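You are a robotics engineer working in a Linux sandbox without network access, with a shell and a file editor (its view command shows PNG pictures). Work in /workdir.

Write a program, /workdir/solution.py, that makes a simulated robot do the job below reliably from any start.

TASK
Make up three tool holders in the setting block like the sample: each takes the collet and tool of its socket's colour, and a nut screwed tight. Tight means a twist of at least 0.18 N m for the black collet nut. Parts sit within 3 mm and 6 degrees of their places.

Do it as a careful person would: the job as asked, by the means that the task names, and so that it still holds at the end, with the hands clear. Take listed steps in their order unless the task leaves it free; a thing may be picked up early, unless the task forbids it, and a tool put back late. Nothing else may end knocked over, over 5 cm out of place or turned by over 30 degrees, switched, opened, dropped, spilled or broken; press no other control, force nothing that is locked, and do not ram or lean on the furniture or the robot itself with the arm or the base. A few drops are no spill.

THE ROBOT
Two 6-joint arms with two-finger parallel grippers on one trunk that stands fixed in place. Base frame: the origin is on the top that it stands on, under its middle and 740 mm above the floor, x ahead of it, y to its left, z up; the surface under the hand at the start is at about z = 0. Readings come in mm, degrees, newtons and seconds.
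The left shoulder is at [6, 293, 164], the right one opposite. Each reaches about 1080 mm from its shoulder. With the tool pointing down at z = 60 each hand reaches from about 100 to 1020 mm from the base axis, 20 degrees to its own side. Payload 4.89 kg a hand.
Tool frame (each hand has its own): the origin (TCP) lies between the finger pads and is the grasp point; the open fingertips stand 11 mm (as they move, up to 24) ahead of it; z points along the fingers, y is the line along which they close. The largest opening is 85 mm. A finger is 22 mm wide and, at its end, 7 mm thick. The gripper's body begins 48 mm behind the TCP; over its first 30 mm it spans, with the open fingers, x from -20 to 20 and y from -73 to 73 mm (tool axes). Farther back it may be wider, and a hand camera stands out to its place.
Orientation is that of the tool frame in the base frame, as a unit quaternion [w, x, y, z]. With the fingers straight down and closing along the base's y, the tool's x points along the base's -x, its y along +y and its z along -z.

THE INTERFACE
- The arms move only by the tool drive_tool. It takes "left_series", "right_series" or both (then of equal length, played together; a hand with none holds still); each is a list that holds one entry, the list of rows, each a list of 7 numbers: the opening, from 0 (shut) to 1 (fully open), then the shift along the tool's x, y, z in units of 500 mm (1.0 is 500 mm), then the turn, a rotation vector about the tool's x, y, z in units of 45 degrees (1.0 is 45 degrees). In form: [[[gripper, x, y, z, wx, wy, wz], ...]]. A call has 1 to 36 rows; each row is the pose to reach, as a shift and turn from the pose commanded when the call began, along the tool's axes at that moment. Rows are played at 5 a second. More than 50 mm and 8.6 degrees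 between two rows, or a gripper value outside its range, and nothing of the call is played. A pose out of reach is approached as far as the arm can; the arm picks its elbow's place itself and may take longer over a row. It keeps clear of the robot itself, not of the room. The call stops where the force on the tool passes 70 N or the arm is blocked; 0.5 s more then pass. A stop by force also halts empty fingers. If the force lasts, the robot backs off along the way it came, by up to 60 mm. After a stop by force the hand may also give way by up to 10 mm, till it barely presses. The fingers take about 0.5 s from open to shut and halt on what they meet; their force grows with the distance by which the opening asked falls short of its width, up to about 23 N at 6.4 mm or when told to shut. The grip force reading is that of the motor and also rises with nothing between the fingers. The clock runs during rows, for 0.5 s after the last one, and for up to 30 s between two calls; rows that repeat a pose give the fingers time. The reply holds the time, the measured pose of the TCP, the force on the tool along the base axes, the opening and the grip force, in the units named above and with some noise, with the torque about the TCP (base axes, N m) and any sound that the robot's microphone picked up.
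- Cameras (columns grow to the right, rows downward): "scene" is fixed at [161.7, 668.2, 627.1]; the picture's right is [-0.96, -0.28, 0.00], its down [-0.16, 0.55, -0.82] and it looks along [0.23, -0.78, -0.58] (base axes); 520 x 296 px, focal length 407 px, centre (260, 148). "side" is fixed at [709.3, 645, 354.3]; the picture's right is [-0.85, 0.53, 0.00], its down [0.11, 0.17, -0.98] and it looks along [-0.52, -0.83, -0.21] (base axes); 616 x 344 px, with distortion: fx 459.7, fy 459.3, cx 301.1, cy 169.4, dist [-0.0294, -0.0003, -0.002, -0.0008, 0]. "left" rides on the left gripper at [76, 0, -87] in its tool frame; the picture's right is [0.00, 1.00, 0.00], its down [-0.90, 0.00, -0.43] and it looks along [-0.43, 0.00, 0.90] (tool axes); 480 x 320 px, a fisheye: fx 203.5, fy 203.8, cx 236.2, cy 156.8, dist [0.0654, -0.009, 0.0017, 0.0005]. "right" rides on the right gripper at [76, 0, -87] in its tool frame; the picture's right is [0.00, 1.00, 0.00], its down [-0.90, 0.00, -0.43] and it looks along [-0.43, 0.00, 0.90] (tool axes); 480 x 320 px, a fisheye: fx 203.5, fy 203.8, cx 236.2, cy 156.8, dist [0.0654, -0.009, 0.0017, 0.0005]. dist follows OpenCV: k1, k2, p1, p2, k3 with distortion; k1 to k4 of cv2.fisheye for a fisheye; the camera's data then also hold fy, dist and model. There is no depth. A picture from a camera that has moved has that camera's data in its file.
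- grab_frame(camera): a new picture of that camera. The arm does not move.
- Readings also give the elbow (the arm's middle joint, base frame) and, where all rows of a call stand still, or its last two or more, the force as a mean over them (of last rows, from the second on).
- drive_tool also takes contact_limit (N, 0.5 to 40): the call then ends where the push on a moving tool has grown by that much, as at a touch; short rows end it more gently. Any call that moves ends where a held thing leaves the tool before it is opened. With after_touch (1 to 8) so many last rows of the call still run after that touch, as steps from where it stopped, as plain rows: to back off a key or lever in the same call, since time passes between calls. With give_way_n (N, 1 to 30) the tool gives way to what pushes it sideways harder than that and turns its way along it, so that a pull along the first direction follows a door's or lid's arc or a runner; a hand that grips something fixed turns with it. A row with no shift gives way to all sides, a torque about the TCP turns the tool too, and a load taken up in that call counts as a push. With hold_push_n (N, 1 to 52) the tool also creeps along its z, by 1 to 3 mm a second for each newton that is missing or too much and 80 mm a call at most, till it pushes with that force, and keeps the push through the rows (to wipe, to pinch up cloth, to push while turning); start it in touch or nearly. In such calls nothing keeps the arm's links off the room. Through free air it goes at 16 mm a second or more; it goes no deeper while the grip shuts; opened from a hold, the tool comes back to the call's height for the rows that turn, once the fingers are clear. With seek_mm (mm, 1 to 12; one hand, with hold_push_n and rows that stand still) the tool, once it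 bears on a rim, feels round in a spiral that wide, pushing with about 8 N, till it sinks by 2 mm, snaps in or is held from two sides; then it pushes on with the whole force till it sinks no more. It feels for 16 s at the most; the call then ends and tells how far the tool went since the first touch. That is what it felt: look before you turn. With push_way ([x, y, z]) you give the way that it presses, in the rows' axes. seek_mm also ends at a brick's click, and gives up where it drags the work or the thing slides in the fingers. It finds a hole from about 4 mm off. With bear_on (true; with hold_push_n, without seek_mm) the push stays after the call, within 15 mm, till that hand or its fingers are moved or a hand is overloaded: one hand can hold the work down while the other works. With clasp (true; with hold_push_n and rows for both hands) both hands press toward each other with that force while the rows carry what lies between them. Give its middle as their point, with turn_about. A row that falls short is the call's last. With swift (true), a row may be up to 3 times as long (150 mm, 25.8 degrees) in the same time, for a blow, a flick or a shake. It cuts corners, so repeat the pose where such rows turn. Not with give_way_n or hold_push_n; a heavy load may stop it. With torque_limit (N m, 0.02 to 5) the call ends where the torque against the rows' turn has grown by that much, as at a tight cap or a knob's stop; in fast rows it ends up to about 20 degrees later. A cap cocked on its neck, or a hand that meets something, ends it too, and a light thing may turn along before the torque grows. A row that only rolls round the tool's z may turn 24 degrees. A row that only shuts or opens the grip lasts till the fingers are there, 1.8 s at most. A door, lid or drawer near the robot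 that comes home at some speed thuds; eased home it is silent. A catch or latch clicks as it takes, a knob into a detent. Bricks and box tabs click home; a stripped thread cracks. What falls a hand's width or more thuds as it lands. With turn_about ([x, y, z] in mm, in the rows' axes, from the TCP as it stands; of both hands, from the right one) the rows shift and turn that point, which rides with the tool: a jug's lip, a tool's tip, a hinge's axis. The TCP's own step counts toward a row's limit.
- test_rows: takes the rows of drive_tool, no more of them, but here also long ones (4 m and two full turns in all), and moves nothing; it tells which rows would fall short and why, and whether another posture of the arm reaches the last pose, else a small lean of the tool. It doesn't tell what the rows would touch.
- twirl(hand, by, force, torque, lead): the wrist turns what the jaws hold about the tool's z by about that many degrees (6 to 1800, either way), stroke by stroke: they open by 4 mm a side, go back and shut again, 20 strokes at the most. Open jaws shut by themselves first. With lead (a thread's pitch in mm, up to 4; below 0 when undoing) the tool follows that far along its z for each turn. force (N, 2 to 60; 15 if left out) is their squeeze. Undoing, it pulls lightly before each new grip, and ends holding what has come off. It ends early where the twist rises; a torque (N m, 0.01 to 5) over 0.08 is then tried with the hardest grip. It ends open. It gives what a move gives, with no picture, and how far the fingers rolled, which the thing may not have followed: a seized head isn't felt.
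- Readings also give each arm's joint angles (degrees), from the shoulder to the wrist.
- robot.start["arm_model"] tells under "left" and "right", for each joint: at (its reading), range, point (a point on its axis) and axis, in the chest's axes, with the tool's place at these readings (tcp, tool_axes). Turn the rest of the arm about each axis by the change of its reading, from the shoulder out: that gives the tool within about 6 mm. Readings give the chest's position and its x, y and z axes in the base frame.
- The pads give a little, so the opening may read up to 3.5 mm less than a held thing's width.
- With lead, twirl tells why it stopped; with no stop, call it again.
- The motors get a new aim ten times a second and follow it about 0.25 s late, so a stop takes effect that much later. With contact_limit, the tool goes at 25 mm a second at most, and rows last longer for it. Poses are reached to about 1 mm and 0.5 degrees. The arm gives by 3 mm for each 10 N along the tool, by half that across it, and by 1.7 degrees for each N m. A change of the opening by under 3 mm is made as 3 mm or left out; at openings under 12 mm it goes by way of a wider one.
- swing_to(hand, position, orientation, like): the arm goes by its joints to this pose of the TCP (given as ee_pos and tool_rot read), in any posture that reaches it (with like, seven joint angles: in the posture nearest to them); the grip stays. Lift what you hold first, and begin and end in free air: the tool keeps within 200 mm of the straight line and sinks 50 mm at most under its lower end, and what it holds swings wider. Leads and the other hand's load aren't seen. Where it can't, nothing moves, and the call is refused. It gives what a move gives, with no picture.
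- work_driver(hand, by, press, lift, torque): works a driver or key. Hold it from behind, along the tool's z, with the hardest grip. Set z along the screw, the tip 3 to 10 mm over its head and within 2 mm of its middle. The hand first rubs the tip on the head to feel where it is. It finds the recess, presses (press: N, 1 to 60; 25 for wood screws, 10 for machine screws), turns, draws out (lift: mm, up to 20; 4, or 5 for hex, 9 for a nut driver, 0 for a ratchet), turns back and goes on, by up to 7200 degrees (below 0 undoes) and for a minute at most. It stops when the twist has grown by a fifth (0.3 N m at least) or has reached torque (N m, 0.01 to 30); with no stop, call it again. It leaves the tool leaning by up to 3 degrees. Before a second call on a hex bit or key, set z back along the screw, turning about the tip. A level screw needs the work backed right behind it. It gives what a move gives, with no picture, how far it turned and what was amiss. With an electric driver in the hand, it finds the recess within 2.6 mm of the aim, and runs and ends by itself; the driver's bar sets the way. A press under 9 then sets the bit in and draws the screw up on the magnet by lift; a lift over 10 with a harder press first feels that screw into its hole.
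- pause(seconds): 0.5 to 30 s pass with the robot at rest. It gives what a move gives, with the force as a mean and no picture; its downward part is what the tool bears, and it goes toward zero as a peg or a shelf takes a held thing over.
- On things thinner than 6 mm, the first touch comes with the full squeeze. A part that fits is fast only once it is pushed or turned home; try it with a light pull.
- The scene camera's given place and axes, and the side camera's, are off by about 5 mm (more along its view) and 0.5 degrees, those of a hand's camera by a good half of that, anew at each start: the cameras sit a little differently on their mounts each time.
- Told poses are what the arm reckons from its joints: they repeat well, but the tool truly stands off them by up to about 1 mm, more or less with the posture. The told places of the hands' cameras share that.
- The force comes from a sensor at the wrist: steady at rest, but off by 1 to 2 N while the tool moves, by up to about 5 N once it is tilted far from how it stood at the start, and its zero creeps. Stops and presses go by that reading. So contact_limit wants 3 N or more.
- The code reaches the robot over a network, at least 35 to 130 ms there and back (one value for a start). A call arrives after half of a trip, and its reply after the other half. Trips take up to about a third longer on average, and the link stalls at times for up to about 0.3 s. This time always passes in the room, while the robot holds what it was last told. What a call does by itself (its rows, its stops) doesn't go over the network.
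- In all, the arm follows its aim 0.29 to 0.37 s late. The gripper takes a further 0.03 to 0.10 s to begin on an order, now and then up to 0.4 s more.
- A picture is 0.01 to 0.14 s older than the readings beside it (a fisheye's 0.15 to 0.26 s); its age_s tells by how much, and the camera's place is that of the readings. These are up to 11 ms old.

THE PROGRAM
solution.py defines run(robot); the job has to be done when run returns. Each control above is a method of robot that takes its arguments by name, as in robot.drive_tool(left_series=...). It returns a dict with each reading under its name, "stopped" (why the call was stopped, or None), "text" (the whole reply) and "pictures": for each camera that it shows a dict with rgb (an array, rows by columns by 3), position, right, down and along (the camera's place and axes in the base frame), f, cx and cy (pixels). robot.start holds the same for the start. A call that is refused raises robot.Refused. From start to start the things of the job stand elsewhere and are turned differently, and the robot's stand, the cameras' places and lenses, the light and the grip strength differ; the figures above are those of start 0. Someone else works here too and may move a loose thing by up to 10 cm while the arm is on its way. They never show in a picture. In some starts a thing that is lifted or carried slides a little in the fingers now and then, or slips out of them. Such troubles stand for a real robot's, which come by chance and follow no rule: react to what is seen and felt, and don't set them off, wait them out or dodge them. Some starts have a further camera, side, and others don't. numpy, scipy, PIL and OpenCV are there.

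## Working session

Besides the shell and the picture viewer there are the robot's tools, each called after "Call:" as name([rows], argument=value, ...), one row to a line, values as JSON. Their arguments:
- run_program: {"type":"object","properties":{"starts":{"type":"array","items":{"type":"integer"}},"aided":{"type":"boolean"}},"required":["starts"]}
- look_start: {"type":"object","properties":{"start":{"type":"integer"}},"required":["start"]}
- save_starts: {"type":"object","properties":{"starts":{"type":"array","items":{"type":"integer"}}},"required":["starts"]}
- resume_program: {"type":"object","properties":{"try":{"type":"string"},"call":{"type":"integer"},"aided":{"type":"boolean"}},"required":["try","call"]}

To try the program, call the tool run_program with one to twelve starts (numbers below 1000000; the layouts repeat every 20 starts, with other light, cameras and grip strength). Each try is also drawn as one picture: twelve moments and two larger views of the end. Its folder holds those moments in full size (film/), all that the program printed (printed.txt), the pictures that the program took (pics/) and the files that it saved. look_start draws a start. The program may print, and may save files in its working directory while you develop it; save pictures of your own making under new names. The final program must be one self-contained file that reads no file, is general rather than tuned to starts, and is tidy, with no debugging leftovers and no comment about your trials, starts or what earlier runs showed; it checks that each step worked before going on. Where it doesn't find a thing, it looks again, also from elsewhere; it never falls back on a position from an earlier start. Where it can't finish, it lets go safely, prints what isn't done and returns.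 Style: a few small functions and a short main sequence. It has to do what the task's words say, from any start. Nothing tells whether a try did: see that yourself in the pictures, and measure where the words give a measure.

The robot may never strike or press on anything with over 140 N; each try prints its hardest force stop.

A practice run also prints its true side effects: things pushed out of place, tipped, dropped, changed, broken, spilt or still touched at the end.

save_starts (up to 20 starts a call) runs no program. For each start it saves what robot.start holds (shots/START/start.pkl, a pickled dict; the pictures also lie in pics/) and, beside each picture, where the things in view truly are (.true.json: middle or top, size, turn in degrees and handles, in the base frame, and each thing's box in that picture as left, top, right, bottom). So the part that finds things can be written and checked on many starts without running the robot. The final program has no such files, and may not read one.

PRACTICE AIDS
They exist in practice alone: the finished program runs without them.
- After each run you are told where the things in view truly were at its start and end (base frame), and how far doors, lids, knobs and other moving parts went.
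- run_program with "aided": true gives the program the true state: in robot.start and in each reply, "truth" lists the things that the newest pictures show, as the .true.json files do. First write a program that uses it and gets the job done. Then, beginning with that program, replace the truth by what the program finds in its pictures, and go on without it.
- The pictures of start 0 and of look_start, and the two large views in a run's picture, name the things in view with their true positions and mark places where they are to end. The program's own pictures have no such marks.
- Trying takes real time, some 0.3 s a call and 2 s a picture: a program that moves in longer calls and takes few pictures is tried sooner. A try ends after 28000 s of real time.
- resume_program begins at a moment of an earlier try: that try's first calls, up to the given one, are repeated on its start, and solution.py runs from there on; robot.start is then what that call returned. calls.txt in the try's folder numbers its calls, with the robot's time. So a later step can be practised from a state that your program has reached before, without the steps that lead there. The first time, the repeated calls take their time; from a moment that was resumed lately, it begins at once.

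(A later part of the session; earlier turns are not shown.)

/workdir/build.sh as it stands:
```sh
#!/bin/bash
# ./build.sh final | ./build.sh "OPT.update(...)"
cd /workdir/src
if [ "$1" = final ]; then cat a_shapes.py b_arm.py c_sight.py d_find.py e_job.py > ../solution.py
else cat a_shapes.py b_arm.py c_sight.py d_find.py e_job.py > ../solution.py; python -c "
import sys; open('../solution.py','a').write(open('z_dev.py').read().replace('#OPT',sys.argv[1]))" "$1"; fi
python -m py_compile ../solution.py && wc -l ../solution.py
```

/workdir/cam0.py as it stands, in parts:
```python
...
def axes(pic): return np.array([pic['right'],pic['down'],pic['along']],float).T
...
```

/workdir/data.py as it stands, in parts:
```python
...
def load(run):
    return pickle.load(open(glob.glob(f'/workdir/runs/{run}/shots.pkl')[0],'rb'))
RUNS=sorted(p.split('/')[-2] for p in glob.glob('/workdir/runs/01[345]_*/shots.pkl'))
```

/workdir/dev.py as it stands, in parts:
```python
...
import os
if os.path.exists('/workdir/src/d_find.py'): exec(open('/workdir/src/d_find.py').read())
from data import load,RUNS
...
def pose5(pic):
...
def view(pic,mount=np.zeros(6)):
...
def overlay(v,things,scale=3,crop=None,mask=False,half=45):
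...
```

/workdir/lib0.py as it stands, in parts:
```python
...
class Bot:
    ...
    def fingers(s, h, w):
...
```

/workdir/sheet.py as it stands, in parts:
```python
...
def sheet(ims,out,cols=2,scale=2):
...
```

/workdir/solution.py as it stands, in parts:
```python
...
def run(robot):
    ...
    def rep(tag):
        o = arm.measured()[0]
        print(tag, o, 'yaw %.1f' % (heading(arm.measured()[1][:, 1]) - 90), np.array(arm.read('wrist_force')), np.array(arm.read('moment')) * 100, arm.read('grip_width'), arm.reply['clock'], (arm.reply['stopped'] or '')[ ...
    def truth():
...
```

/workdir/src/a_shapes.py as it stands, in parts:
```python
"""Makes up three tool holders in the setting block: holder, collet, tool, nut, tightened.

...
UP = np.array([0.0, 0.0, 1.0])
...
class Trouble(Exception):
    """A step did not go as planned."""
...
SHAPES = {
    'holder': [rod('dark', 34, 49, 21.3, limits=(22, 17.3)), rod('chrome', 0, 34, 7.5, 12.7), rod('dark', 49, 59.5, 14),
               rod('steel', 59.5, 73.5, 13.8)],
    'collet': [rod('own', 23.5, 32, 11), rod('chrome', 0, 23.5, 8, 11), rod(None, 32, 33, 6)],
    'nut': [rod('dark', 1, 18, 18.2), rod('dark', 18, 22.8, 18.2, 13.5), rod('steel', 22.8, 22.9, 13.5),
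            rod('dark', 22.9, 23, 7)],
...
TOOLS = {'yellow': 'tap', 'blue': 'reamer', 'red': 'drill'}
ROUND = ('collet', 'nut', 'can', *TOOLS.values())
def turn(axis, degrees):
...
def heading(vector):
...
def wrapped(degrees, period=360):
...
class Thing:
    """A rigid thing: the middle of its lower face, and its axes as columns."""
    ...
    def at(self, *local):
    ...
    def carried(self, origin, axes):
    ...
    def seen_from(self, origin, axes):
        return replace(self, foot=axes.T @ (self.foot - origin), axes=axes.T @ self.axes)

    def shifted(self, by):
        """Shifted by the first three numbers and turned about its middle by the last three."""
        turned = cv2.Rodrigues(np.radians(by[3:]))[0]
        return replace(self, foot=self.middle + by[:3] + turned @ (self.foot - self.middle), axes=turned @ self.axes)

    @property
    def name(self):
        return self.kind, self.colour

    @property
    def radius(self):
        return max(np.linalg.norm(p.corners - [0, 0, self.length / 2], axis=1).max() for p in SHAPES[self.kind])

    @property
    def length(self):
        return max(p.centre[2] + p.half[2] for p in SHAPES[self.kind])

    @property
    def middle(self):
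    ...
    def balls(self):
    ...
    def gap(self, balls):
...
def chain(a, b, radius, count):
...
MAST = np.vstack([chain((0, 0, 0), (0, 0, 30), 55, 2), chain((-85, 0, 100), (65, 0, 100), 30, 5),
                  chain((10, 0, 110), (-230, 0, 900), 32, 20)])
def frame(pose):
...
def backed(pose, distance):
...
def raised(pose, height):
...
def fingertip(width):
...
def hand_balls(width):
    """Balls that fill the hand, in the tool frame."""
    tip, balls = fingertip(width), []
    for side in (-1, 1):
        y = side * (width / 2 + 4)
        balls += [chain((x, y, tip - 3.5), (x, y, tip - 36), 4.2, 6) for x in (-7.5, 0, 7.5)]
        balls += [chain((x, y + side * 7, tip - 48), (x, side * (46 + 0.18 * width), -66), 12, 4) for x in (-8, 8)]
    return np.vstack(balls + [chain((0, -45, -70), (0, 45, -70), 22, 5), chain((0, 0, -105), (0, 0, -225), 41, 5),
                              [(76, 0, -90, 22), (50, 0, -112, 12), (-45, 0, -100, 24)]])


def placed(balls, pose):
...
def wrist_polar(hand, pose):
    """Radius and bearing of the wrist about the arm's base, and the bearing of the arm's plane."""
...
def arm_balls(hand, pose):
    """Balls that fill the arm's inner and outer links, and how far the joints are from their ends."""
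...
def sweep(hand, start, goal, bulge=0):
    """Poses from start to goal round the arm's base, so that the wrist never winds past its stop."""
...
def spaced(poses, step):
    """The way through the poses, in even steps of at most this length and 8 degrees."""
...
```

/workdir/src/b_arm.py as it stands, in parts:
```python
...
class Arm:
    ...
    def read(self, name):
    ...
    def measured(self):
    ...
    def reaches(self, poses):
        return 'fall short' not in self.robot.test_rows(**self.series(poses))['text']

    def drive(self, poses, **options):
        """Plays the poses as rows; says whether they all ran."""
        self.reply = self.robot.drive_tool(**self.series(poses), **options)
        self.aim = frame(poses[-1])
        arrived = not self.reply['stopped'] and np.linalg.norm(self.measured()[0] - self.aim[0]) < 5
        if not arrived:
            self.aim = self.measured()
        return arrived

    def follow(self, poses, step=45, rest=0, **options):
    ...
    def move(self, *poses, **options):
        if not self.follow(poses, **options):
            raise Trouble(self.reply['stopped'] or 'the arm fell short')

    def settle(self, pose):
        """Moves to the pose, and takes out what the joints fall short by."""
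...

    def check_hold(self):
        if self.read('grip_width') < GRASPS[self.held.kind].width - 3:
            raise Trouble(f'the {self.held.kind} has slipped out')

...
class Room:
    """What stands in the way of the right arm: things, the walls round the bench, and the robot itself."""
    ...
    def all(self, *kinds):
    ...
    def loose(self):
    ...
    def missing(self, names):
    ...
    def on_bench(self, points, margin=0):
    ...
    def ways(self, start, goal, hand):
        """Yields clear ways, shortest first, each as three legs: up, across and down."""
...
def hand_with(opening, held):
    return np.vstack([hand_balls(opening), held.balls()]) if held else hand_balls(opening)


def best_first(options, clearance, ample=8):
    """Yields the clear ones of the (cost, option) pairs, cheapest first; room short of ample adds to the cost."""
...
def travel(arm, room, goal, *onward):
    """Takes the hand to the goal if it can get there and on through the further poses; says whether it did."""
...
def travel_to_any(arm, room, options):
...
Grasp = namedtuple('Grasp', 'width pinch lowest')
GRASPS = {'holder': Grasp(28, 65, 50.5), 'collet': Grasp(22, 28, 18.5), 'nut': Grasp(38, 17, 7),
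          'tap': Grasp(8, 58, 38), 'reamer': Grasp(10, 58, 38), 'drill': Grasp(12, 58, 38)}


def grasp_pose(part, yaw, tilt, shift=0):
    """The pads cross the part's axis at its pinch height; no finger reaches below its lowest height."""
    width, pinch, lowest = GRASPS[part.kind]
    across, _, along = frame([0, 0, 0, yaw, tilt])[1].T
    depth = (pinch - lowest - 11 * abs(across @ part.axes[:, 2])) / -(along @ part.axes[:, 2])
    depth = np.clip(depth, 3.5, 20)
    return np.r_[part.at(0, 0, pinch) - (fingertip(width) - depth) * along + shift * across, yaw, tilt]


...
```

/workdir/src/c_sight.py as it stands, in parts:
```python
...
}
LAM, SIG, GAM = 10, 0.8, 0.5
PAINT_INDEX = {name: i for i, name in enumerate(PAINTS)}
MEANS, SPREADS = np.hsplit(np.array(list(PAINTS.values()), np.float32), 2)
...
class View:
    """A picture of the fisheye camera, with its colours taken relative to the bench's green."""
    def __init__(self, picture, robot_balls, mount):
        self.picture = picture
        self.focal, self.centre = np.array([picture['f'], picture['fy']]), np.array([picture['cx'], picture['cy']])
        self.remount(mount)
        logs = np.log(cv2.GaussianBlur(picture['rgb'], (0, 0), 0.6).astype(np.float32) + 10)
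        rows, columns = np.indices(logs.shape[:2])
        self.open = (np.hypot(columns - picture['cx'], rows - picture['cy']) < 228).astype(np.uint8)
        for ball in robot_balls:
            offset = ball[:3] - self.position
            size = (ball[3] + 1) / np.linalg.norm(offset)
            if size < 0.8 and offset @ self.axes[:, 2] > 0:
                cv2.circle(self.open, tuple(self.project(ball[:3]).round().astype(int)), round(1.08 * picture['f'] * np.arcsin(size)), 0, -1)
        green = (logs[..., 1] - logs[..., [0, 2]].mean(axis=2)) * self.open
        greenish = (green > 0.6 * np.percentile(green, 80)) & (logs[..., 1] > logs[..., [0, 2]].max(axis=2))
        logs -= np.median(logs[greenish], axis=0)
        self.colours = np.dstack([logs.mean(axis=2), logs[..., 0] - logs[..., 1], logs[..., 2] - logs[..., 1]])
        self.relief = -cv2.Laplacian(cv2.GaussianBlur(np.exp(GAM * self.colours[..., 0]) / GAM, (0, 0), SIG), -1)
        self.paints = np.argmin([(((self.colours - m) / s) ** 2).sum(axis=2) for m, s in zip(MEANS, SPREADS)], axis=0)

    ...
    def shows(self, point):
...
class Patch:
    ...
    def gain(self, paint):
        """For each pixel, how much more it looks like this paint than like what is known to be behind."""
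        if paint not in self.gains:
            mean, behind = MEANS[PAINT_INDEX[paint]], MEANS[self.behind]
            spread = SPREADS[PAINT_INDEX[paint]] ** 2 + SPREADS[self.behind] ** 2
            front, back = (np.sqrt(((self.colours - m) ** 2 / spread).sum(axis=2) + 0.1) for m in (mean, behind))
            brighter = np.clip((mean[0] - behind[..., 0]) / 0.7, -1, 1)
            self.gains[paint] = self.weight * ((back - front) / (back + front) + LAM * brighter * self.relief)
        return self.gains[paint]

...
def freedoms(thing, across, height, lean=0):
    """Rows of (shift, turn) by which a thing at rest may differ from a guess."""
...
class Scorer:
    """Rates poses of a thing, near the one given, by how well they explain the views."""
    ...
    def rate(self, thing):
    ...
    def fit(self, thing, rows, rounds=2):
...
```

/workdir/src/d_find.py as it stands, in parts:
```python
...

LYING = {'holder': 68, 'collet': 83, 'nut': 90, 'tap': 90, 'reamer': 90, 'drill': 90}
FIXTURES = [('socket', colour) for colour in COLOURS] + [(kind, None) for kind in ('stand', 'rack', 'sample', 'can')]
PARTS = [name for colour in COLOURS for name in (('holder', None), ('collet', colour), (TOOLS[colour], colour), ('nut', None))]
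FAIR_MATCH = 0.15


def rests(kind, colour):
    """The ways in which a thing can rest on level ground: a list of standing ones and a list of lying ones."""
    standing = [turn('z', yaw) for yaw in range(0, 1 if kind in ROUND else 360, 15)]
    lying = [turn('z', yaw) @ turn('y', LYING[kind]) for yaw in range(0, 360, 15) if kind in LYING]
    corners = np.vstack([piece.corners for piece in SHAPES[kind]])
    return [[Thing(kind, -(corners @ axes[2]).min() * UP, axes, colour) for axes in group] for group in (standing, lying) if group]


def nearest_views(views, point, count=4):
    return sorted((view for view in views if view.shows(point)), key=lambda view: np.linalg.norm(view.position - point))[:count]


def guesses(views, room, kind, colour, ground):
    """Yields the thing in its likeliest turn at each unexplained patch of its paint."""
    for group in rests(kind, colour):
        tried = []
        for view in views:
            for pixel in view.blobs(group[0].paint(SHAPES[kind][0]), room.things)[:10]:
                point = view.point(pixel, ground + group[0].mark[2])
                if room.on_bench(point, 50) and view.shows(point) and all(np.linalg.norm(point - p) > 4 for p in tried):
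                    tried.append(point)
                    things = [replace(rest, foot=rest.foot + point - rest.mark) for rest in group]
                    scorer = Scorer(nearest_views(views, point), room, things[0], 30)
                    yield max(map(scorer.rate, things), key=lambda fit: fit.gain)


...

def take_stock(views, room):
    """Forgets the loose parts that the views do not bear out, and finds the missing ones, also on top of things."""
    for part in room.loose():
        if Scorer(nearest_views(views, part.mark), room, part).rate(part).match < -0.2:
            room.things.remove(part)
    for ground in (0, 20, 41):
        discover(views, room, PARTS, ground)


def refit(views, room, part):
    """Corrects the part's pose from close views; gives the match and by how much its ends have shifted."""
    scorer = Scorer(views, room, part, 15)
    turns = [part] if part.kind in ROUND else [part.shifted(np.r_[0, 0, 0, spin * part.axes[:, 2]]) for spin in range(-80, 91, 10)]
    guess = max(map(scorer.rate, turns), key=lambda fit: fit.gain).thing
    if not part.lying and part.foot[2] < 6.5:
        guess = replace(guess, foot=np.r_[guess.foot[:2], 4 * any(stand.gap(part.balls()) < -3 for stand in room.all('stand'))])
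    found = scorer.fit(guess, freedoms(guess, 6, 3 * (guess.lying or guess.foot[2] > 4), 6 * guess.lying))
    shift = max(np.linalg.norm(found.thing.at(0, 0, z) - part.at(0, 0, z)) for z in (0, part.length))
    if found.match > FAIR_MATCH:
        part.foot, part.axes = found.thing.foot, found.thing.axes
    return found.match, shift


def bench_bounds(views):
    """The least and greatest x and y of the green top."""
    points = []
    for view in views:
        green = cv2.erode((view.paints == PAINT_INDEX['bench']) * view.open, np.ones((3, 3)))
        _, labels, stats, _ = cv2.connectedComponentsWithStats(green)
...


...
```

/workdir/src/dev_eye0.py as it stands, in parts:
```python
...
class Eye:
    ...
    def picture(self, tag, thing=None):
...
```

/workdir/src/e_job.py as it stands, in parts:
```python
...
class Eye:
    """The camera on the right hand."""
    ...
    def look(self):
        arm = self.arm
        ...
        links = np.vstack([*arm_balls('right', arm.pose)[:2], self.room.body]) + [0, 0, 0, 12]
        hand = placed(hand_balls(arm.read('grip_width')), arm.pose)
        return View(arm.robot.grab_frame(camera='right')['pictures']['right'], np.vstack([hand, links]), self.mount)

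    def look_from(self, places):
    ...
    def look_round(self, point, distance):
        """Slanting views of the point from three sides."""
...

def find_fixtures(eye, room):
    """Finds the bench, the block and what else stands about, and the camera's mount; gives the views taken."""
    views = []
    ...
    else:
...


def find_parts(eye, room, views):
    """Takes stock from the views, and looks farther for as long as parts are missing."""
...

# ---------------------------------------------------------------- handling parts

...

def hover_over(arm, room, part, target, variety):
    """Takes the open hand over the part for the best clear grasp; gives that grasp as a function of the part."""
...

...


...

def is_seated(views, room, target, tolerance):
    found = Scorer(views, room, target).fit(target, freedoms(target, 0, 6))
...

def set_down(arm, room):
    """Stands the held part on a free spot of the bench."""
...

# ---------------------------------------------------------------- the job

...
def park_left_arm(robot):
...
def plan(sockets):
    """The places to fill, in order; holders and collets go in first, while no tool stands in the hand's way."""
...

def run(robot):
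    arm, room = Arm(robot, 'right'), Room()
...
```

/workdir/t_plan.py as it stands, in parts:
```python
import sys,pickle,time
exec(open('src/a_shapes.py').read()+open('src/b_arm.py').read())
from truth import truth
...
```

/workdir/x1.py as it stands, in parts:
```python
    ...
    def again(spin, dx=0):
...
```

```bash
cd /workdir; mkdir -p old; cp -r src old/src_v1; python - <<'EOF'
import re
def sub(f, a, b, n=1):
    s=open(f).read(); assert s.count(a)>=1, (f,a); open(f,'w').write(s.replace(a,b) if n==0 else s.replace(a,b,n))
A,B,C,D='src/a_shapes.py','src/b_arm.py','src/c_sight.py','src/d_find.py'
# shapes
sub(A,'''    @property
    def mark(self):''','''    @property
    def bottom(self):
        return self.foot[2] + min((piece.corners @ self.axes[2]).min() for piece in SHAPES[self.kind])

    @property
    def mark(self):''')
sub(A,'''    def shifted(self, by):''','''    def resting_at(self, height):
        return replace(self, foot=self.foot + (height - self.bottom) * UP)

    def shifted(self, by):''')
# sight
sub(C,"LAM, SIG, GAM = 10, 0.8, 0.5\n","")
sub(C,"np.exp(GAM * self.colours[..., 0]) / GAM, (0, 0), SIG)","np.exp(self.colours[..., 0] / 2), (0, 0), 0.8)")
sub(C,"+ LAM * brighter","+ 20 * brighter")
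sub(C,"(np.hypot(columns - picture['cx'], rows - picture['cy']) < 228).astype(np.uint8)","((np.hypot(columns - picture['cx'], rows - picture['cy']) < 228) & (rows < PALM_ROW)).astype(np.uint8)")
sub(C,"PAINT_INDEX = {name","PALM_ROW = 272\nPAINT_INDEX = {name")
# arm
s=open(B).read()
s=s[:s.index("def grasp_pose(")]+'''MOST_TILT = 56


def grasp_pose(part, yaw, tilt, shift=0):
    """The pads cross the part's axis at its pinch height; no finger reaches below its lowest height or into the ground."""
    width, pinch, lowest = GRASPS[part.kind]
    across, _, along = frame([0, 0, 0, yaw, tilt])[1].T
    depth = (pinch - lowest - 11 * abs(across @ part.axes[:, 2])) / max(0.1, -along @ part.axes[:, 2])
    tip = part.at(0, 0, pinch) + np.clip(depth, 3.5, 20) * along + shift * across
    tip[2] = max(tip[2], max(0, part.bottom) + 0.7 + 11 * abs(across[2]))
    return np.r_[tip - fingertip(width) * along, yaw, tilt]


def grasp_turns(part):
    """Yaws and tilts at which the pads lie flat against the part, each with a cost."""
    if not part.lying:
        return [(yaw, tilt, 0.1 * abs(tilt)) for yaw in range(0, 360, 15) for tilt in range(-45, 46, 15)]
    yaw = heading(part.axes[:, 2])
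    return [(yaw + 90 - 90 * side, side * (part.lean - slant), 0.1 * abs(slant - 45))
            for side in (-1, 1) for slant in (30, 38, 45, 52, 70, 90, 110)]


def upright_tilt(held):
    return np.degrees(np.arctan2(held.axes[0, 2], -held.axes[2, 2]))


def put_pose(held, target, yaw):
    """The hand's pose, at this yaw, that stands the held part upright on the target."""
    turns = np.array([0, 0, 0, yaw, upright_tilt(held)])
    return np.r_[target.foot - frame(turns)[1] @ held.foot, turns[3:]]


def put_yaws(held, target):
    """Yaws for putting the part down, each with a cost; a holder's flats should face the socket's keys."""
    if held.kind != 'holder':
        return [(yaw, 0) for yaw in range(0, 360, 15)]
    upright = frame(put_pose(held, target, 0))[1] @ held.axes
    fitting = heading(target.axes[:, 0]) - heading(upright[:, 0])
    return [(fitting + spin, 30 * (spin % 180 > 0)) for spin in range(0, 360, 20)]
'''
s=s.replace("Grasp(12, 58, 38)}\n\n\nMOST_TILT","Grasp(12, 58, 38)}\nMOST_TILT")
s=s.replace('''    return np.vstack([hand_balls(opening), held.balls()]) if held else hand_balls(opening)''',
'''    """Balls that fill the hand and the held part, which may have slid down in the fingers."""
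    if not held:
        return hand_balls(opening)
    return np.vstack([hand_balls(opening), held.balls(), chain(held.foot, held.at(0, 0, -15), 5, 3)])''')
s=s.replace("raise Trouble(self.reply['stopped'] or 'the arm fell short')","raise Trouble((self.reply['stopped'] or 'the arm fell short').split('): ')[-1].split(';')[0])")
s=s.replace('''    def check_hold(self):''','''    def touch(self, pose, step=3):
        """Moves to the pose or until it meets something; says whether it got there."""
        return self.follow([pose], step=step, contact_limit=5)

    def seek(self):
        """Presses down and feels round for a hole."""
        self.drive([self.pose] * 3, hold_push_n=8, seek_mm=5, push_way=(-self.aim[1][2]).tolist())
        self.aim = self.measured()

    def check_hold(self):''')
open(B,'w').write(s)
# find
sub(D,"LYING = {'holder': 68, 'collet': 83, 'nut': 90, 'tap': 90, 'reamer': 90, 'drill': 90}","LYING = {'holder': (69, 90), 'collet': (83,), 'nut': (90,), 'tap': (90,), 'reamer': (90,), 'drill': (90,)}")
sub(D,"FAIR_MATCH = 0.15","LEAST_MATCH, FAIR_MATCH = 0.05, 0.15")
s=open(D).read()
a,b=s.index("def rests("),s.index("def nearest_views")
s=s[:a]+'''def rests(kind, colour):
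    """The ways in which a thing can rest on level ground: a list of standing ones and a list of lying ones."""
    standing = [turn('z', yaw) for yaw in range(0, 1 if kind in ROUND else 360, 15)]
    lying = [turn('z', yaw) @ turn('y', lean) for yaw in range(0, 360, 15) for lean in LYING.get(kind, ())[:1]]
    return [[Thing(kind, np.zeros(3), axes, colour).resting_at(0) for axes in group] for group in (standing, lying) if group]


'''+s[b:]
s=s.replace("if room.on_bench(point, 50) and view.shows(point) and all(","if room.on_bench(point, 50) and len(nearest_views(views, point)) > 1 and all(")
a,b=s.index("def refit("),s.index("def bench_bounds")
s=s[:a]+'''def best_spin(scorer, thing):
    spins = [0] if thing.kind in ROUND else range(-80, 91, 10)
    return max((scorer.rate(thing.shifted(np.r_[0, 0, 0, spin * thing.axes[:, 2]])) for spin in spins), key=lambda fit: fit.gain).thing


def ground_under(room, part):
    """The height of the bench or of the floor of the stand's holes, if the part rests there; else None."""
    probe = np.array([[*part.middle[:2], 4, 0]])
    under = [thing.kind for thing in room.things if thing.kind not in GRASPS and thing.gap(probe) <= 0]
    if part.bottom < 8 and under in ([], ['stand']):
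        return 4 * len(under)
    return None


def fit_at_rest(scorer, room, guess):
    ground = ground_under(room, guess)
    guess = best_spin(scorer, guess if ground is None else guess.resting_at(ground))
    rocks = guess.lying and guess.kind not in ROUND
    return scorer.fit(guess, freedoms(guess, 6, 3 * (ground is None or rocks), 3 * rocks))


def fit_lying(scorer, room, part):
    """Tries each way in which the part can lie on level ground, then lets it lean on something."""
    fits = []
    for back, lean in itertools.product((0, 180), LYING[part.kind]):
        guess = replace(part, axes=turn('z', heading(part.axes[:, 2]) + back) @ turn('y', lean))
        guess.foot = part.foot + part.mark - guess.mark
        fits.append(fit_at_rest(scorer, room, guess.resting_at(part.bottom)))
    level = max(fits, key=lambda fit: fit.gain)
    leaning = scorer.fit(level.thing, freedoms(level.thing, 6, 8, 20))
    return leaning if leaning.match > level.match + 0.1 and leaning.thing.bottom > -3 else level


def refit(views, room, part):
    """Corrects the part's pose from close views; gives by how much its ends have shifted."""
    found = (fit_lying if part.lying else fit_at_rest)(Scorer(views, room, part, 15), room, part).thing
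    if Scorer(views[-1:], room, part).rate(found).match < LEAST_MATCH:
        room.things.remove(part)
        raise Trouble(f'the {part.kind} is not where it was')
    shift = max(np.linalg.norm(found.at(0, 0, z) - part.at(0, 0, z)) for z in (0, part.length))
    part.foot, part.axes = found.foot, found.axes
    return shift


'''+s[b:]
open(D,'w').write(s)

E='src/e_job.py'
s=open(E).read()
s=s.replace('''        hand = placed(hand_balls(arm.read('grip_width')), arm.pose)
''','''        hand = placed(hand_balls(arm.read('grip_width')), arm.pose)
        hand[hand[:, 3] > 10, 3] += 5
''')
a,b=s.index("# ---------------------------------------------------------------- handling parts"),s.index("# ---------------------------------------------------------------- the job")
s=s[:a]+'''# ---------------------------------------------------------------- picking up

HOVER, NEAR, LIFT = 115, 55, 60


def turn_cost(arm, pose):
    return abs(wrapped(pose[3] - wrist_polar('right', pose)[2]) - wrapped(arm.pose[3] - wrist_polar('right', arm.pose)[2])) / 200


def clear_grasps(arm, room, part, variety):
    """The best clear grasps, each as a function that gives its pose for the part, and an opening."""
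    def pose_for(index, shift, part):
        return grasp_pose(part, *grasp_turns(part)[index][:2], shift)

    def clearance(option):
        pose, hand = option[0](part), hand_balls(option[1])
        spare = room.clearance(pose, hand, [part])
        return spare if spare < 0 else min(spare, *(room.clearance(p, hand, [part]) for p in (backed(pose, HOVER), raised(pose, LIFT))))

    options, chance = [], np.random.default_rng(variety)
    for index, (yaw, tilt, cost) in enumerate(grasp_turns(part)):
        cost += turn_cost(arm, grasp_pose(part, yaw, tilt)) + variety * chance.random()
        options += [(cost + 0.4 * abs(shift) + 0.2 * (18 - play), (partial(pose_for, index, shift), GRASPS[part.kind].width + play))
                    for shift in (0, -5, 5) for play in (18, 8)]
    return list(itertools.islice(best_first(options, clearance), 40))


def can_deliver(arm, room, part, pose, target):
    held, others = part.seen_from(*frame(pose)), replace(room, things=[thing for thing in room.things if thing is not part])
    return any(next(others.ways(raised(pose, LIFT), above, hand_with(GRASPS[part.kind].width, held)), None)
               for above, _ in itertools.islice(put_options(arm, others, held, target), 3))


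def hover_over(arm, room, part, target, variety):
    """Takes the open hand over the part for the best grasp, if possible one that also suits the target."""
    grasps = clear_grasps(arm, room, part, variety)
    suitable = (option for option in grasps if can_deliver(arm, room, part, option[0](part), target))
    for grasp, arm.opening in itertools.chain(suitable, grasps):
        pose = grasp(part)
        if travel(arm, room, backed(pose, HOVER), pose, raised(pose, LIFT)):
            return grasp
    raise Trouble(f'there is no clear grasp of the {part.kind}')


def approach(eye, part, target, variety):
    """Brings the hand close to the part, looking at it on the way; gives the pose of the grasp."""
    arm, room = eye.arm, eye.room
    sides = eye.look_round(part.middle, 190) if part.lying or part.bottom > 6 else []
    if sides:
        refit(sides, room, part)
    for _ in range(4):
        grasp = hover_over(arm, room, part, target, variety)
        views = sides + [eye.look()]
        if refit(views, room, part) < 4:
            arm.move(backed(grasp(part), NEAR))
            if refit(views + [eye.look()], room, part) < 4:
                return grasp(part)
    raise Trouble(f'the {part.kind} does not keep still')


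def pick(eye, part, target, variety):
    arm = eye.arm
    pose = approach(eye, part, target, variety)
    eye.room.things.remove(part)
    if not arm.touch(pose, step=5) and np.linalg.norm(arm.pose[:3] - pose[:3]) > 3:
        raise Trouble(f'the fingers met something on the way to the {part.kind}')
    if abs(arm.grip(0) - GRASPS[part.kind].width) > 3:
        raise Trouble(f'the fingers missed the {part.kind}')
    arm.held = part.seen_from(*arm.measured())
    arm.held.foot[1] = 0
    arm.move(raised(arm.pose, LIFT), step=20)


# ---------------------------------------------------------------- putting down

# The height of a fitted part's foot; above that: where it is let go of, has surely entered its hole, and is carried in.
Seat = namedtuple('Seat', 'height release entered approach')
SEATS = {'holder': Seat(8, 1, 25, 64), 'collet': Seat(60, 6, 16, 44), 'nut': Seat(78, 0, 11, 86),
         'tap': Seat(60, 1, 29, 66), 'reamer': Seat(60, 1, 29, 66), 'drill': Seat(60, 1, 29, 66)}


def put_options(arm, room, held, target):
    """Yields the clear ways to put the held part in its place, each as the poses of approach and release."""
    seat, hand, options = SEATS[held.kind], hand_balls(GRASPS[held.kind].width + 12), []
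    for yaw, cost in put_yaws(held, target):
        pose = put_pose(held, target, yaw)
        if abs(pose[4]) < MOST_TILT:
            options.append((cost + turn_cost(arm, pose), (raised(pose, seat.approach), raised(pose, seat.release))))
    return best_first(options, lambda poses: min(room.clearance(pose, hand) for pose in poses))


def insert(arm, pose):
    """Lowers the held part to the pose, feeling for the hole if it catches; says whether it went all the way."""
    seat = SEATS[arm.held.kind]
    arm.settle(raised(pose, arm.pose[2] - pose[2]))
    for _ in range(2):
        if not arm.touch(raised(arm.pose, pose[2] - arm.pose[2])) and arm.pose[2] > pose[2] + 1.5:
            arm.check_hold()
            arm.seek()
        arm.check_hold()
        if arm.pose[2] - pose[2] + seat.release < seat.entered:
            return arm.pose[2] < pose[2] + 1.5
    raise Trouble(f'the {arm.held.kind} does not go in')


def let_go(arm, rise):
    arm.held = None
    arm.grip(min(85, arm.read('grip_width') + 12))
    arm.move(raised(arm.pose, rise))


def inspect(views, room, target):
    """Enters what stands in the target's place: as fitted if it is down in its seat, else as a loose part."""
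    scorer = Scorer([view for view in views if view.shows(target.mark)], room, target)
    found = scorer.fit(best_spin(scorer, target), freedoms(target, 0, 6))
    spin = wrapped(heading(found.thing.axes[:, 0]) - heading(target.axes[:, 0]), 180)
    if found.match > LEAST_MATCH:
        seated = found.thing.foot[2] - target.foot[2] < (3 if target.kind == 'holder' else 7) and abs(spin) < 20
        room.things.append(target if seated else found.thing)
        room.fitted += [target] * bool(seated)


def put(eye, target):
    arm, room = eye.arm, eye.room
    _, pose = travel_to_any(arm, room, put_options(arm, room, arm.held, target))
    all_the_way = insert(arm, pose)
    let_go(arm, 70)
    if all_the_way and Scorer([eye.look()], room, target).rate(target).match > LEAST_MATCH:
        room.things.append(target)
        room.fitted.append(target)
    else:
        inspect(eye.look_round(target.mark, 200), replace(room, things=room.things), target)


def set_down(arm, room):
    """Puts the held part on a free spot of the bench: upright if the hand can turn so far and it can stand, else on its side."""
    tilt = upright_tilt(arm.held)
    if abs(tilt) > MOST_TILT or arm.held.kind in TOOLS.values():
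        tilt = np.clip(tilt - np.copysign(LYING[arm.held.kind][0], tilt), -45, 45)
    height = -arm.held.carried(*frame([0, 0, 0, 0, tilt])).bottom
    poses = [np.array([x, y, height, yaw, tilt]) for x in range(200, 600, 50) for y in range(-500, 250, 50) for yaw in range(0, 360, 60)]
    options = [(np.linalg.norm(pose[:2] - arm.pose[:2]) / 20 + turn_cost(arm, pose), (raised(pose, LIFT), pose)) for pose in poses]
    hand = hand_with(85, arm.held)

    def clearance(poses):
        spare = min(thing.gap(placed(hand, poses[1])) for thing in room.things)
        return spare if room.clearance(poses[0], hand) > 10 else 0

    _, pose = travel_to_any(arm, room, best_first(options, clearance, 40))
    arm.touch(raised(pose, -4), step=4)
    let_go(arm, LIFT)


def free_hand(arm, room):
    if arm.held and arm.read('grip_width') > 3:
        arm.follow([raised(arm.pose, LIFT)])
        set_down(arm, room)
    elif arm.held or arm.opening == 0 or room.clearance(arm.pose, hand_balls(85)) < 20:
        let_go(arm, LIFT)


def recover(eye, target):
    """Frees the hand, then finds the parts anew."""
    arm, room = eye.arm, eye.room
    free_hand(arm, room)
    if room.missing(PARTS):
        place = np.r_[arm.pose[:2], 20]
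        views = eye.look_round(place, 260)
        if np.linalg.norm(place - target.foot) < 130 and not any(np.linalg.norm(part.foot - target.foot) < 15 for part in room.loose() if part.name == target.name):
            inspect(views, room, target)
        find_parts(eye, room, views)


def fit_part(eye, target):
    """Fetches a part of the target's kind and colour and seats it; after a mishap it looks round and tries again."""
    room = eye.room
    for attempt in range(9):
        try:
            if attempt:
                recover(eye, target)
            parts = [part for part in room.loose() if part.name == target.name]
            if parts and target not in room.fitted:
                pick(eye, min(parts, key=lambda part: np.linalg.norm(part.foot - target.foot) + 300 * part.lying), target, attempt)
                put(eye, target)
        except Trouble as trouble:
            print(f'Trying again: {trouble}')
        if target in room.fitted:
            return
    raise Trouble(f'the {target.kind} could not be fitted')


# ---------------------------------------------------------------- tightening

TWIST, PITCH, THREAD_TURNS = 0.32, 1.5, 3


def tighten(arm, room, nut):
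    """Screws the nut down until the wrist feels the twist; if that comes too early, backs it off and starts again."""
    arm.opening, turned = 52, 0
    pose = np.r_[nut.at(0, 0, 31), 0, 0]
    travel_to_any(arm, room, [(raised(pose, 85), pose)])
    for _ in range(6):
        grip = raised(pose, -PITCH * np.clip(turned / 360, 0, THREAD_TURNS))
        arm.move(grip, step=5, contact_limit=8)
        arm.settle(grip)
        turned += arm.twirl(600, lead=PITCH, torque=TWIST)
        felt = arm.reply['stopped'] or ''
        if 'torque' in felt or 'too hard' in felt:
            if turned > 180 * THREAD_TURNS:
                return arm.move(raised(arm.pose, 110))
            turned += arm.twirl(-turned - 90, lead=-PITCH)
            arm.grip(52)
    raise Trouble('the nut does not get tight')


'''+s[b:]
s=s.replace("replace(room, things=room.things), target","room, target")
a=s.index("def run(robot):")
s=s[:a]+'''def give_up(arm, room, reason, left):
    print(f'Not done, as {reason}. Still to fit or tighten:', ', '.join(' '.join(filter(None, name[::-1])) for name in left))
    try:
        free_hand(arm, room)
    except Trouble as trouble:
        print(f'The hand could not be freed: {trouble}')


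def run(robot):
    arm, room, left = Arm(robot, 'right'), Room(), list(PARTS)
    eye = Eye(arm, room)
    try:
        room.body = np.vstack([MAST, park_left_arm(robot)])
        find_parts(eye, room, find_fixtures(eye, room))
        for target in plan(room.all('socket')):
            fit_part(eye, target)
            if target.kind == 'nut':
                tighten(arm, room, target)
            left.remove(target.name)
        print('All three tool holders are made up and tight.')
    except (Trouble, robot.Refused) as trouble:
        give_up(arm, room, trouble, left)
'''
open(E,'w').write(s)
sub(B,'''    def check_hold(self):''','''    def twirl(self, by, **options):
        """Turns what lies between the fingers; gives by how many degrees."""
        self.reply = self.robot.twirl(hand=self.hand, by=by, **options)
        self.aim = self.measured()
        return np.copysign(self.reply['fingers rolled'], by)

    def check_hold(self):''')
EOF
cat > src/z_dev.py <<'EOF'


# ================================================================ development only
import pickle, sys, time, traceback
np.set_printoptions(suppress=True, linewidth=200, formatter={'float_kind': lambda x: '%.1f' % x})
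SHOTS, OPT = [], dict(twirl=True, kinds=None, drop=0, drop_kinds=None, tilt=(0, 40))
#OPT
def log(*a): print(*[round(float(x), 2) if isinstance(x, (float, np.floating)) else x for x in a])
def truth_of(t):
    key = {'holder': 'tool holder', 'collet': '%s collet' % t.colour, 'nut': 'nut'}.get(t.kind, t.kind)
    c = [x for x in LAST.get('truth') or [] if key in x['name']]
    if not c: return ''
    x = min(c, key=lambda x: np.linalg.norm(x['centre'] - t.middle))
    return ' [err %s true tilt %s yaw %s]' % (t.middle - x['centre'], x['tilt'], x['yaw'])
def desc(t): return '%s%s %s lean %.0f hd %.0f' % (t.kind, '/' + t.colour if t.colour else '', t.foot, t.lean, heading(t.axes[:, 2 if t.lying else 0]))
def hook(owner, name):
    def deco(f):
        old = getattr(owner, name) if owner else globals()[name]
        new = lambda *a, **k: f(old, *a, **k)
        setattr(owner, name, new) if owner else globals().__setitem__(name, new)
    return deco
@hook(Eye, 'look')
def _(old, self):
    v = old(self); fr = sys._getframe(2)
    SHOTS.append(dict(v.picture, tag=fr.f_code.co_name, truth=LAST.get('truth'), pose=self.arm.measured(), width=self.arm.read('grip_width'), clock=self.arm.reply['clock'], mount=self.mount,
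                      room=[(t.kind, t.foot.copy(), t.axes.copy(), t.colour) for t in self.room.things], bench=self.room.bench, fitted=len(self.room.fitted), call=LAST['calls'],
                      held=self.arm.held and (self.arm.held.kind, self.arm.held.foot.copy(), self.arm.held.axes.copy(), self.arm.held.colour)))
    return v
@hook(None, 'refit')
def _(old, views, room, part):
    t = time.time(); r = old(views, room, part)
    log('   refit #%d' % (len(SHOTS) - 1), desc(part), 'm', Scorer(views[-1:], room, part).rate(part).match, 'shift', r, truth_of(part), 'real %.0f' % (time.time() - t)); return r
@hook(None, 'hover_over')
def _(old, arm, room, part, *a):
    t = time.time(); g = old(arm, room, part, *a); log('PICK', desc(part), g(part), 'open', arm.opening, 't', arm.reply['clock'], 'real %.0f' % (time.time() - t)); return g
@hook(None, 'take_stock')
def _(old, views, room):
    before = list(room.things); t = time.time(); old(views, room)
    log('STOCK #%d' % (len(SHOTS) - 1), len(views), 'views, real %.0f' % (time.time() - t), 'gone', [desc(t) for t in before if t not in room.things], 'missing', room.missing(PARTS))
    for t in room.things:
        if t not in before: log('     new', desc(t), Scorer(nearest_views(views, t.mark), room, t).rate(t).match)
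@hook(None, 'find_fixtures')
def _(old, eye, room):
    v = old(eye, room); log('FIX', len(v), eye.mount, room.bench.ravel(), [desc(t) for t in room.things]); return v
@hook(None, 'insert')
def _(old, arm, pose):
    log('   insert', arm.held.kind, pose, 'call', LAST['calls']); r = old(arm, pose); log('      in', r, arm.pose - pose); return r
@hook(None, 'set_down')
def _(old, arm, room):
    old(arm, room); log('   SET DOWN at', arm.pose)
@hook(None, 'inspect')
def _(old, views, room, target):
    sc = Scorer([view for view in views if view.shows(target.mark)], room, target); f = sc.fit(best_spin(sc, target), freedoms(target, 0, 6)); old(views, room, target)
    log('   inspect #%d' % (len(SHOTS) - 1), target in room.fitted, desc(f.thing), 'm', f.match, truth_of(f.thing))
@hook(Arm, 'drive')
def _(old, self, poses, **k):
    ok = old(self, poses, **k)
    if not ok: log('   STOP', (self.reply['stopped'] or 'short').split('): ')[-1][:40], 'at', self.pose, 'aim', poses[-1], 'F', np.array(self.read('wrist_force')), 'w', self.read('grip_width'), 't', self.reply['clock'], 'call', LAST['calls'])
    return ok
@hook(None, 'tighten')
def _(old, *a):
    if OPT['twirl']: old(*a)
@hook(None, 'plan')
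def _(old, sockets):
    return [t for t in old(sockets) if not OPT['kinds'] or t.kind in OPT['kinds']]
DROPPED = []
@hook(None, 'put')
def _(old, eye, target):
    arm, rng = eye.arm, LAST['rng']
    if target not in DROPPED and (not OPT['drop_kinds'] or target.kind in OPT['drop_kinds']):
        DROPPED.append(target)
        if rng.random() < OPT['drop']:
            if rng.random() < 0.4:
                above, _ = next(put_options(arm, eye.room, arm.held, target)); legs = next(eye.room.ways(arm.pose, above, hand_with(0, arm.held)), [])
                way = spaced([arm.pose, *itertools.chain(*legs)], 20); arm.move(*way[:rng.integers(1, len(way) + 1)])
            p = arm.pose + [0, 0, 0, 0, rng.uniform(*OPT['tilt']) * rng.choice([-1, 1])]
            if eye.room.clearance(p, hand_with(0, arm.held)) > 3 and arm.reaches([p]): arm.move(p)
            arm.grip(arm.read('grip_width') + 8); arm.held = None; log('DROP', target.kind, arm.pose); arm.follow([raised(arm.pose, 30)]); arm.opening = 0
            raise Trouble('dropped on purpose')
    return old(eye, target)
LAST = {'calls': 0}
class Spy:
    def __init__(self, robot): self.robot = robot
    def __getattr__(self, name):
        if name in ('drive_tool', 'pause', 'test_rows'): LAST['calls'] += 1
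        return getattr(self.robot, name)
    def grab_frame(self, **k):
        LAST['calls'] += 1; r = self.robot.grab_frame(**k); LAST['truth'] = r.get('truth'); return r
    def twirl(self, **k):
        LAST['calls'] += 1; r = self.robot.twirl(**k); log('   TWIRL', r['stopped'], r['fingers rolled'], r['strokes'], r['right_ee_pos']); return r
@hook(None, 'run')
def _(old, robot):
    t = time.time(); LAST['rng'] = np.random.default_rng(int(robot.start['pictures']['scene']['rgb'].sum()))
    out, sys.stdout = sys.stdout, open('log.txt', 'w', buffering=1)
    try: old(Spy(robot))
    except Exception: print('CRASH', traceback.format_exc())
    finally:
        pickle.dump(SHOTS, open('shots.pkl', 'wb'))
        sys.stdout = out
        L = list(open('log.txt'))
        print(sum(l.startswith('Trying') for l in L), 'retries', ''.join(l[:110].rstrip() + ' ' for l in L if l.startswith(('Not', 'All', 'CRASH'))), 'real %.0f' % (time.time() - t))
EOF
./build.sh "OPT.update(twirl=True)"; cat mock.py | head -70; python -m pyflakes solution.py 2>&1 | head
```

```text
1224 ../solution.py
import sys,pickle,runpy,copy,numpy as np,os
from scipy.spatial.transform import Rotation as Rot
from truth import truth
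class Mock:
    class Refused(Exception): pass
    def __init__(s,i):
        s.start=pickle.load(open(f'shots/{i}/start.pkl','rb')); s.r=dict(s.start); s.T=copy.deepcopy(truth(i)); s.held=None; s.n=0
        s.P={h:(np.array(s.r[h+'_ee_pos'],float),Rot.from_quat(np.roll(s.r[h+'_tool_rot'],-1)).as_matrix()) for h in('left','right')}
    def drive_tool(s,left_series=None,right_series=None,**k):
        h='left' if left_series else 'right'; rows=np.array((left_series or right_series)[0]); p,R=s.P[h]
        d=np.diff(np.vstack([np.zeros(7),rows]),axis=0)
        assert len(rows)<=36 and np.linalg.norm(d[:,1:4],axis=1).max()*500<=50 and np.linalg.norm(d[:,4:],axis=1).max()*45<=8.6,(d*[1,500,500,500,45,45,45]).round(1)
        p2,R2=p+R@rows[-1,1:4]*500,R@Rot.from_rotvec(rows[-1,4:]*45,degrees=True).as_matrix(); s.P[h]=p2,R2
        if h=='right':
            if rows[-1,0]==0 and s.held is None:
                s.held=min(s.T,key=lambda t:np.linalg.norm(np.array(t['centre'])-p-20*R[:,2])); s.loc=R.T@(s.held['centre']-p); s.y0=s.held['yaw']-np.degrees(np.arctan2(R[1,1],R[0,1]))
            if rows[-1,0]>0: s.held=None
            if s.held is not None: s.held['centre']=list(p2+R2@s.loc); s.held['yaw']=s.y0+np.degrees(np.arctan2(R2[1,1],R2[0,1]))
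        s.r=dict(s.r); s.r['clock']+=0.5+0.2*len(rows); s.n+=1
        s.r[h+'_ee_pos']=list(p2); s.r[h+'_tool_rot']=list(np.roll(Rot.from_matrix(R2).as_quat(),1)); s.r[h+'_grip_width']=rows[-1,0]*85 if s.held is None else (28 if s.held['size'][0]==44 else s.held['size'][0])
        return s.r
    def test_rows(s,**k): return {'text':'ok'}
    def pause(s,seconds): s.r['clock']+=seconds; return s.r
    def twirl(s,**k): return dict(s.r,text='')
    def grab_frame(s,camera): return {'pictures':{'right':{}},'truth':copy.deepcopy(s.T)}
if __name__=='__main__':
    m=Mock(int(sys.argv[1])); g=runpy.run_path('solution.py'); os.chdir('/tmp'); g['run'](m); print(m.n,m.r['clock'])
python3.13: No module named pyflakes
```

```bash
cd /workdir; python - <<'EOF'
import pickle
s=pickle.load(open('shots/0/start.pkl','rb'))
print(s['arm_model']['right'] if len(str(s['arm_model']['right']))<2500 else str(s['arm_model']['right'])[:2500])
EOF
grep -h -A1 "^twirl" runs/006_start5/printed.txt | cut -c1-110 | tail -14
```

```text
{'at': [-28.09, -16.99, 0.0, 102.34, 85.34, 89.98, -28.04], 'range': [[-170.0, 170.0], [-95.0, 112.0], [0.0, 0.0], [2.0, 164.0], [-66.0, 273.0], [-170.0, 170.0], [-175.0, 175.0]], 'point': [[60.0, -420.0, 0.0], [125.0, -298.3, 0.0], [125.0, -298.3, 0.0], [-46.3, -355.4, 406.5], [298.4, -539.3, 438.3], [358.2, -427.3, 438.3], [446.4, -474.3, 338.2]], 'axis': [[0.0, 0.0, 1.0], [0.4709, 0.8822, 0.0], [0.0, 0.0, 0.0], [0.4709, 0.8822, 0.0], [-0.4709, -0.8822, 0.0], [-0.8822, 0.4709, 0.0002], [0.0, 0.0003, -1.0]], 'slides': [False, False, False, False, False, False, False], 'tcp': [446.4, -474.3, 196.2], 'tool_axes': [[-1.0, 0.0009, 0.0], [0.0009, 1.0, 0.0003], [0.0, 0.0003, -1.0]]}
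twirl t 128.3 p [300.5 -58.4 101.2] z [ 0.008  0.004 -1.   ] yaw -40.4 F [-0.1, -0.6, 0.6] M [0.08, -0.02, 0.0
23.105298042297363 [38.5, 0.9, 0.0, 128.1, 129.4, 90.1, 78.9]
--
twirl t 145.5 p [300.4 -58.8 100.7] z [ 0.01   0.001 -1.   ] yaw -60.6 F [-0.7, -0.1, -0.3] M [0.0, -0.09, 0.0
24.013453245162964 [38.5, 0.9, 0.0, 128.2, 129.5, 90.3, 99.1]
--
twirl t 162.2 p [300.4 -58.3 100.4] z [ 0.009 -0.002 -1.   ] yaw -80.5 F [0.2, -0.7, -0.4] M [0.11, 0.03, 0.01
31.252164363861084 [38.7, 1.1, 0.0, 128.0, 129.3, 90.4, 119.2]
--
twirl t 179.7 p [300.2 -58.5  99.8] z [ 0.008 -0.006 -1.   ] yaw -100.3 F [0.7, 0.5, 0.1] M [-0.06, 0.11, 0.01
25.78033757209778 [38.7, 1.2, 0.0, 128.0, 129.3, 90.5, 139.0]
--
twirl t 214.0 p [301.2 -58.2  99.6] z [ 0.004 -0.002 -1.   ] yaw 59.3 F [0.7, -0.8, 0.1] M [0.11, 0.09, 0.0] w
41.64508295059204 [38.6, 1.3, 0.0, 127.8, 129.2, 90.3, -20.7]
```

```bash
cd /workdir; cat > sub.py <<'EOF'
def sub(f, a, b, n=1):
    f={'A':'src/a_shapes.py','B':'src/b_arm.py','C':'src/c_sight.py','D':'src/d_find.py','E':'src/e_job.py','Z':'src/z_dev.py'}.get(f,f)
    s=open(f).read(); assert s.count(a)>=1, (f,a); open(f,'w').write(s.replace(a,b) if n==0 else s.replace(a,b,n))
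def between(f, a, b, new):
    f={'A':'src/a_shapes.py','B':'src/b_arm.py','C':'src/c_sight.py','D':'src/d_find.py','E':'src/e_job.py','Z':'src/z_dev.py'}.get(f,f)
    s=open(f).read(); i=s.index(a); j=s.index(b,i) if b else len(s); open(f,'w').write(s[:i]+new+s[j:])
EOF
python - <<'EOF'
from sub import *
sub('B','''    """Yaws and tilts at which the pads lie flat against the part, each with a cost."""
    if not part.lying:
        return [(yaw, tilt, 0.1 * abs(tilt)) for yaw in range(0, 360, 15) for tilt in range(-45, 46, 15)]''',
'''    """Yaws and tilts at which the pads lie flat against the part, and the camera sees a tool from its side; each with a cost."""
    if not part.lying:
        tilts = range(-45, 1 if part.kind in TOOLS.values() else 46, 15)
        return [(yaw, tilt, 0.1 * abs(tilt)) for yaw in range(0, 360, 15) for tilt in tilts]''')
sub('E','''    elif arm.held or arm.opening == 0 or room.clearance(arm.pose, hand_balls(85)) < 20:
        let_go(arm, LIFT)''','''    else:
        let_go(arm, LIFT * (arm.pose[2] < 150))''')
sub('E',"not any(np.linalg.norm(part.foot - target.foot) < 15 for part in room.loose() if part.name == target.name)","target.name in room.missing(PARTS)")
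sub('E','''        grip = raised(pose, -PITCH * np.clip(turned / 360, 0, THREAD_TURNS))
''','''        grip = np.r_[nut.at(0, 0, 31 - PITCH * np.clip(turned / 360, 0, THREAD_TURNS)), arm.pose[3], 0]
''')
sub('E','''    pose = np.r_[nut.at(0, 0, 31), 0, 0]
    travel_to_any(arm, room, [(raised(pose, 85), pose)])
''','''    above = np.r_[nut.at(0, 0, 120), 0, 0]
    travel_to_any(arm, room, [(above, raised(above, -90))])
''')
sub('E',"return arm.move(raised(arm.pose, 110))","return arm.move(raised(arm.pose, 30), *sweep('right', raised(arm.pose, 30), above))")
EOF
./build.sh "OPT.update(twirl=True)"; python - <<'EOF'
import ast,builtins,sys
src=open('/workdir/solution.py').read(); t=ast.parse(src)
names={n.id for n in ast.walk(t) if isinstance(n,ast.Name) and isinstance(n.ctx,ast.Load)}
defs={n.id for n in ast.walk(t) if isinstance(n,ast.Name) and not isinstance(n.ctx,ast.Load)}|{n.name for n in ast.walk(t) if isinstance(n,(ast.FunctionDef,ast.ClassDef))}|{a.arg for a in ast.walk(t) if isinstance(a,ast.arg)}|{(a.asname or a.name) for n in ast.walk(t) if isinstance(n,(ast.Import,ast.ImportFrom)) for a in n.names}|{n.name for n in ast.walk(t) if isinstance(n,ast.ExceptHandler)}
print('undefined',names-defs-set(dir(builtins))); print('unused',{n.name for n in ast.walk(t) if isinstance(n,ast.FunctionDef)}-names-{n.attr for n in ast.walk(t) if isinstance(n,ast.Attribute)})
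EOF
cat > q16.py <<'EOF'
exec(open('dev.py').read())
S=load('016_start203')
def V(i):
    p=S[i]; ps=pose5(p); h=placed(hand_balls(p['width']),ps); h[h[:,3]>10,3]+=5
    return View(p,np.vstack([h,np.vstack([*arm_balls('right',ps)[:2],BODY])+[0,0,0,12]]),p['mount'])
for idx in ([29,30,31,32],[29,30,31,32,33,34],[35,36,37,38,39],[40,41,42,43,44],[42],[44]):
    p=S[idx[-1]]; room=Room(); room.bench=p['bench']; room.things=[Thing(*t) for t in p['room']]
    part=min(room.all('holder'),key=lambda t:np.linalg.norm(t.middle-[400,-170,20]))
    t=time.time(); r=refit([V(i) for i in idx],room,part)
    tr=min(p['truth'],key=lambda x:np.linalg.norm(x['centre']-part.middle))
    print(idx,part.middle.round(1),round(part.lean),round(heading(part.axes[:,2])),round(r,1),tr['centre'],tr['tilt'],tr['yaw'],round(time.time()-t))
sheet([overlay(V(i),[],1.3,mask=True) for i in (17,34)],'v/a.png',2,1)
EOF
python q16.py
```

```text
1225 ../solution.py
undefined set()
unused {'run', '_', '__init__', '__getattr__'}
[29, 30, 31, 32] [ 400.9 -181.8   19. ] 91 73 20.8 [400.0, -183.0, 18.0] 90 -18.0 1
[29, 30, 31, 32, 33, 34] [ 401.2 -182.5   18.3] 89 74 15.8 [400.0, -183.0, 18.0] 90 -18.0 1
[35, 36, 37, 38, 39] [ 381.9 -167.7   20.4] 68 78 2.2 [382.0, -168.0, 21.0] 67 -37.0 1
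[40, 41, 42, 43, 44] [ 425.5 -117.6   19.1] 91 78 16.0 [424.0, -118.0, 18.0] 90 169.0 1
[42] [ 425.1 -119.4   21.8] 69 81 5.2 [424.0, -118.0, 18.0] 90 169.0 0
[44] [ 425.2 -118.7   19.4] 71 78 3.0 [424.0, -118.0, 18.0] 90 169.0 0
```

View /workdir/v/a.png

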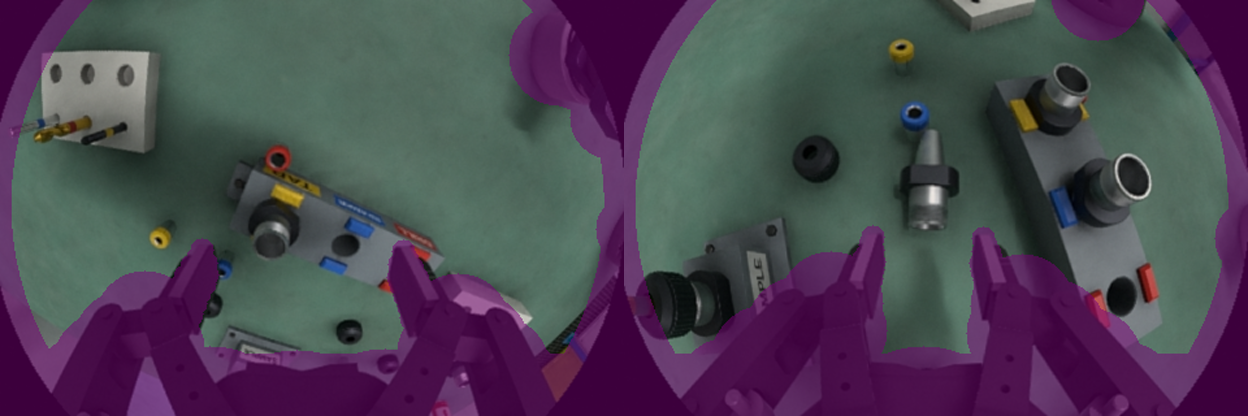

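```bash
cd /workdir; python - <<'EOF'
from sub import *
sub('A','''        balls += [chain((x, y + side * 7''','''        balls += [chain((0, y + side * 2, tip - 22), (0, y + side * 5, tip - 36), 6, 2)]
        balls += [chain((x, y + side * 7''')
EOF
./build.sh "OPT.update(twirl=True)"
cat > res.py <<'EOF'
import sys,glob,re
for d in sorted(glob.glob('runs/%s_*'%sys.argv[1])):
    try: L=open(d+'/log.txt').read().split('\n')
    except Exception: print(d,'no log'); continue
    print('==',d[5:],sum('TWIRL' in l and 'torque' in l for l in L),'tight',sum('STOP it sank' in l for l in L),'seeks')
    for l in L:
        if l.startswith(('Trying','Not','CRASH','The hand','DROP')) or 'Error' in l or (l.startswith('STOCK') and 'missing []' not in l): print('   ',l[:150])
EOF
```

```text
1226 ../solution.py
```

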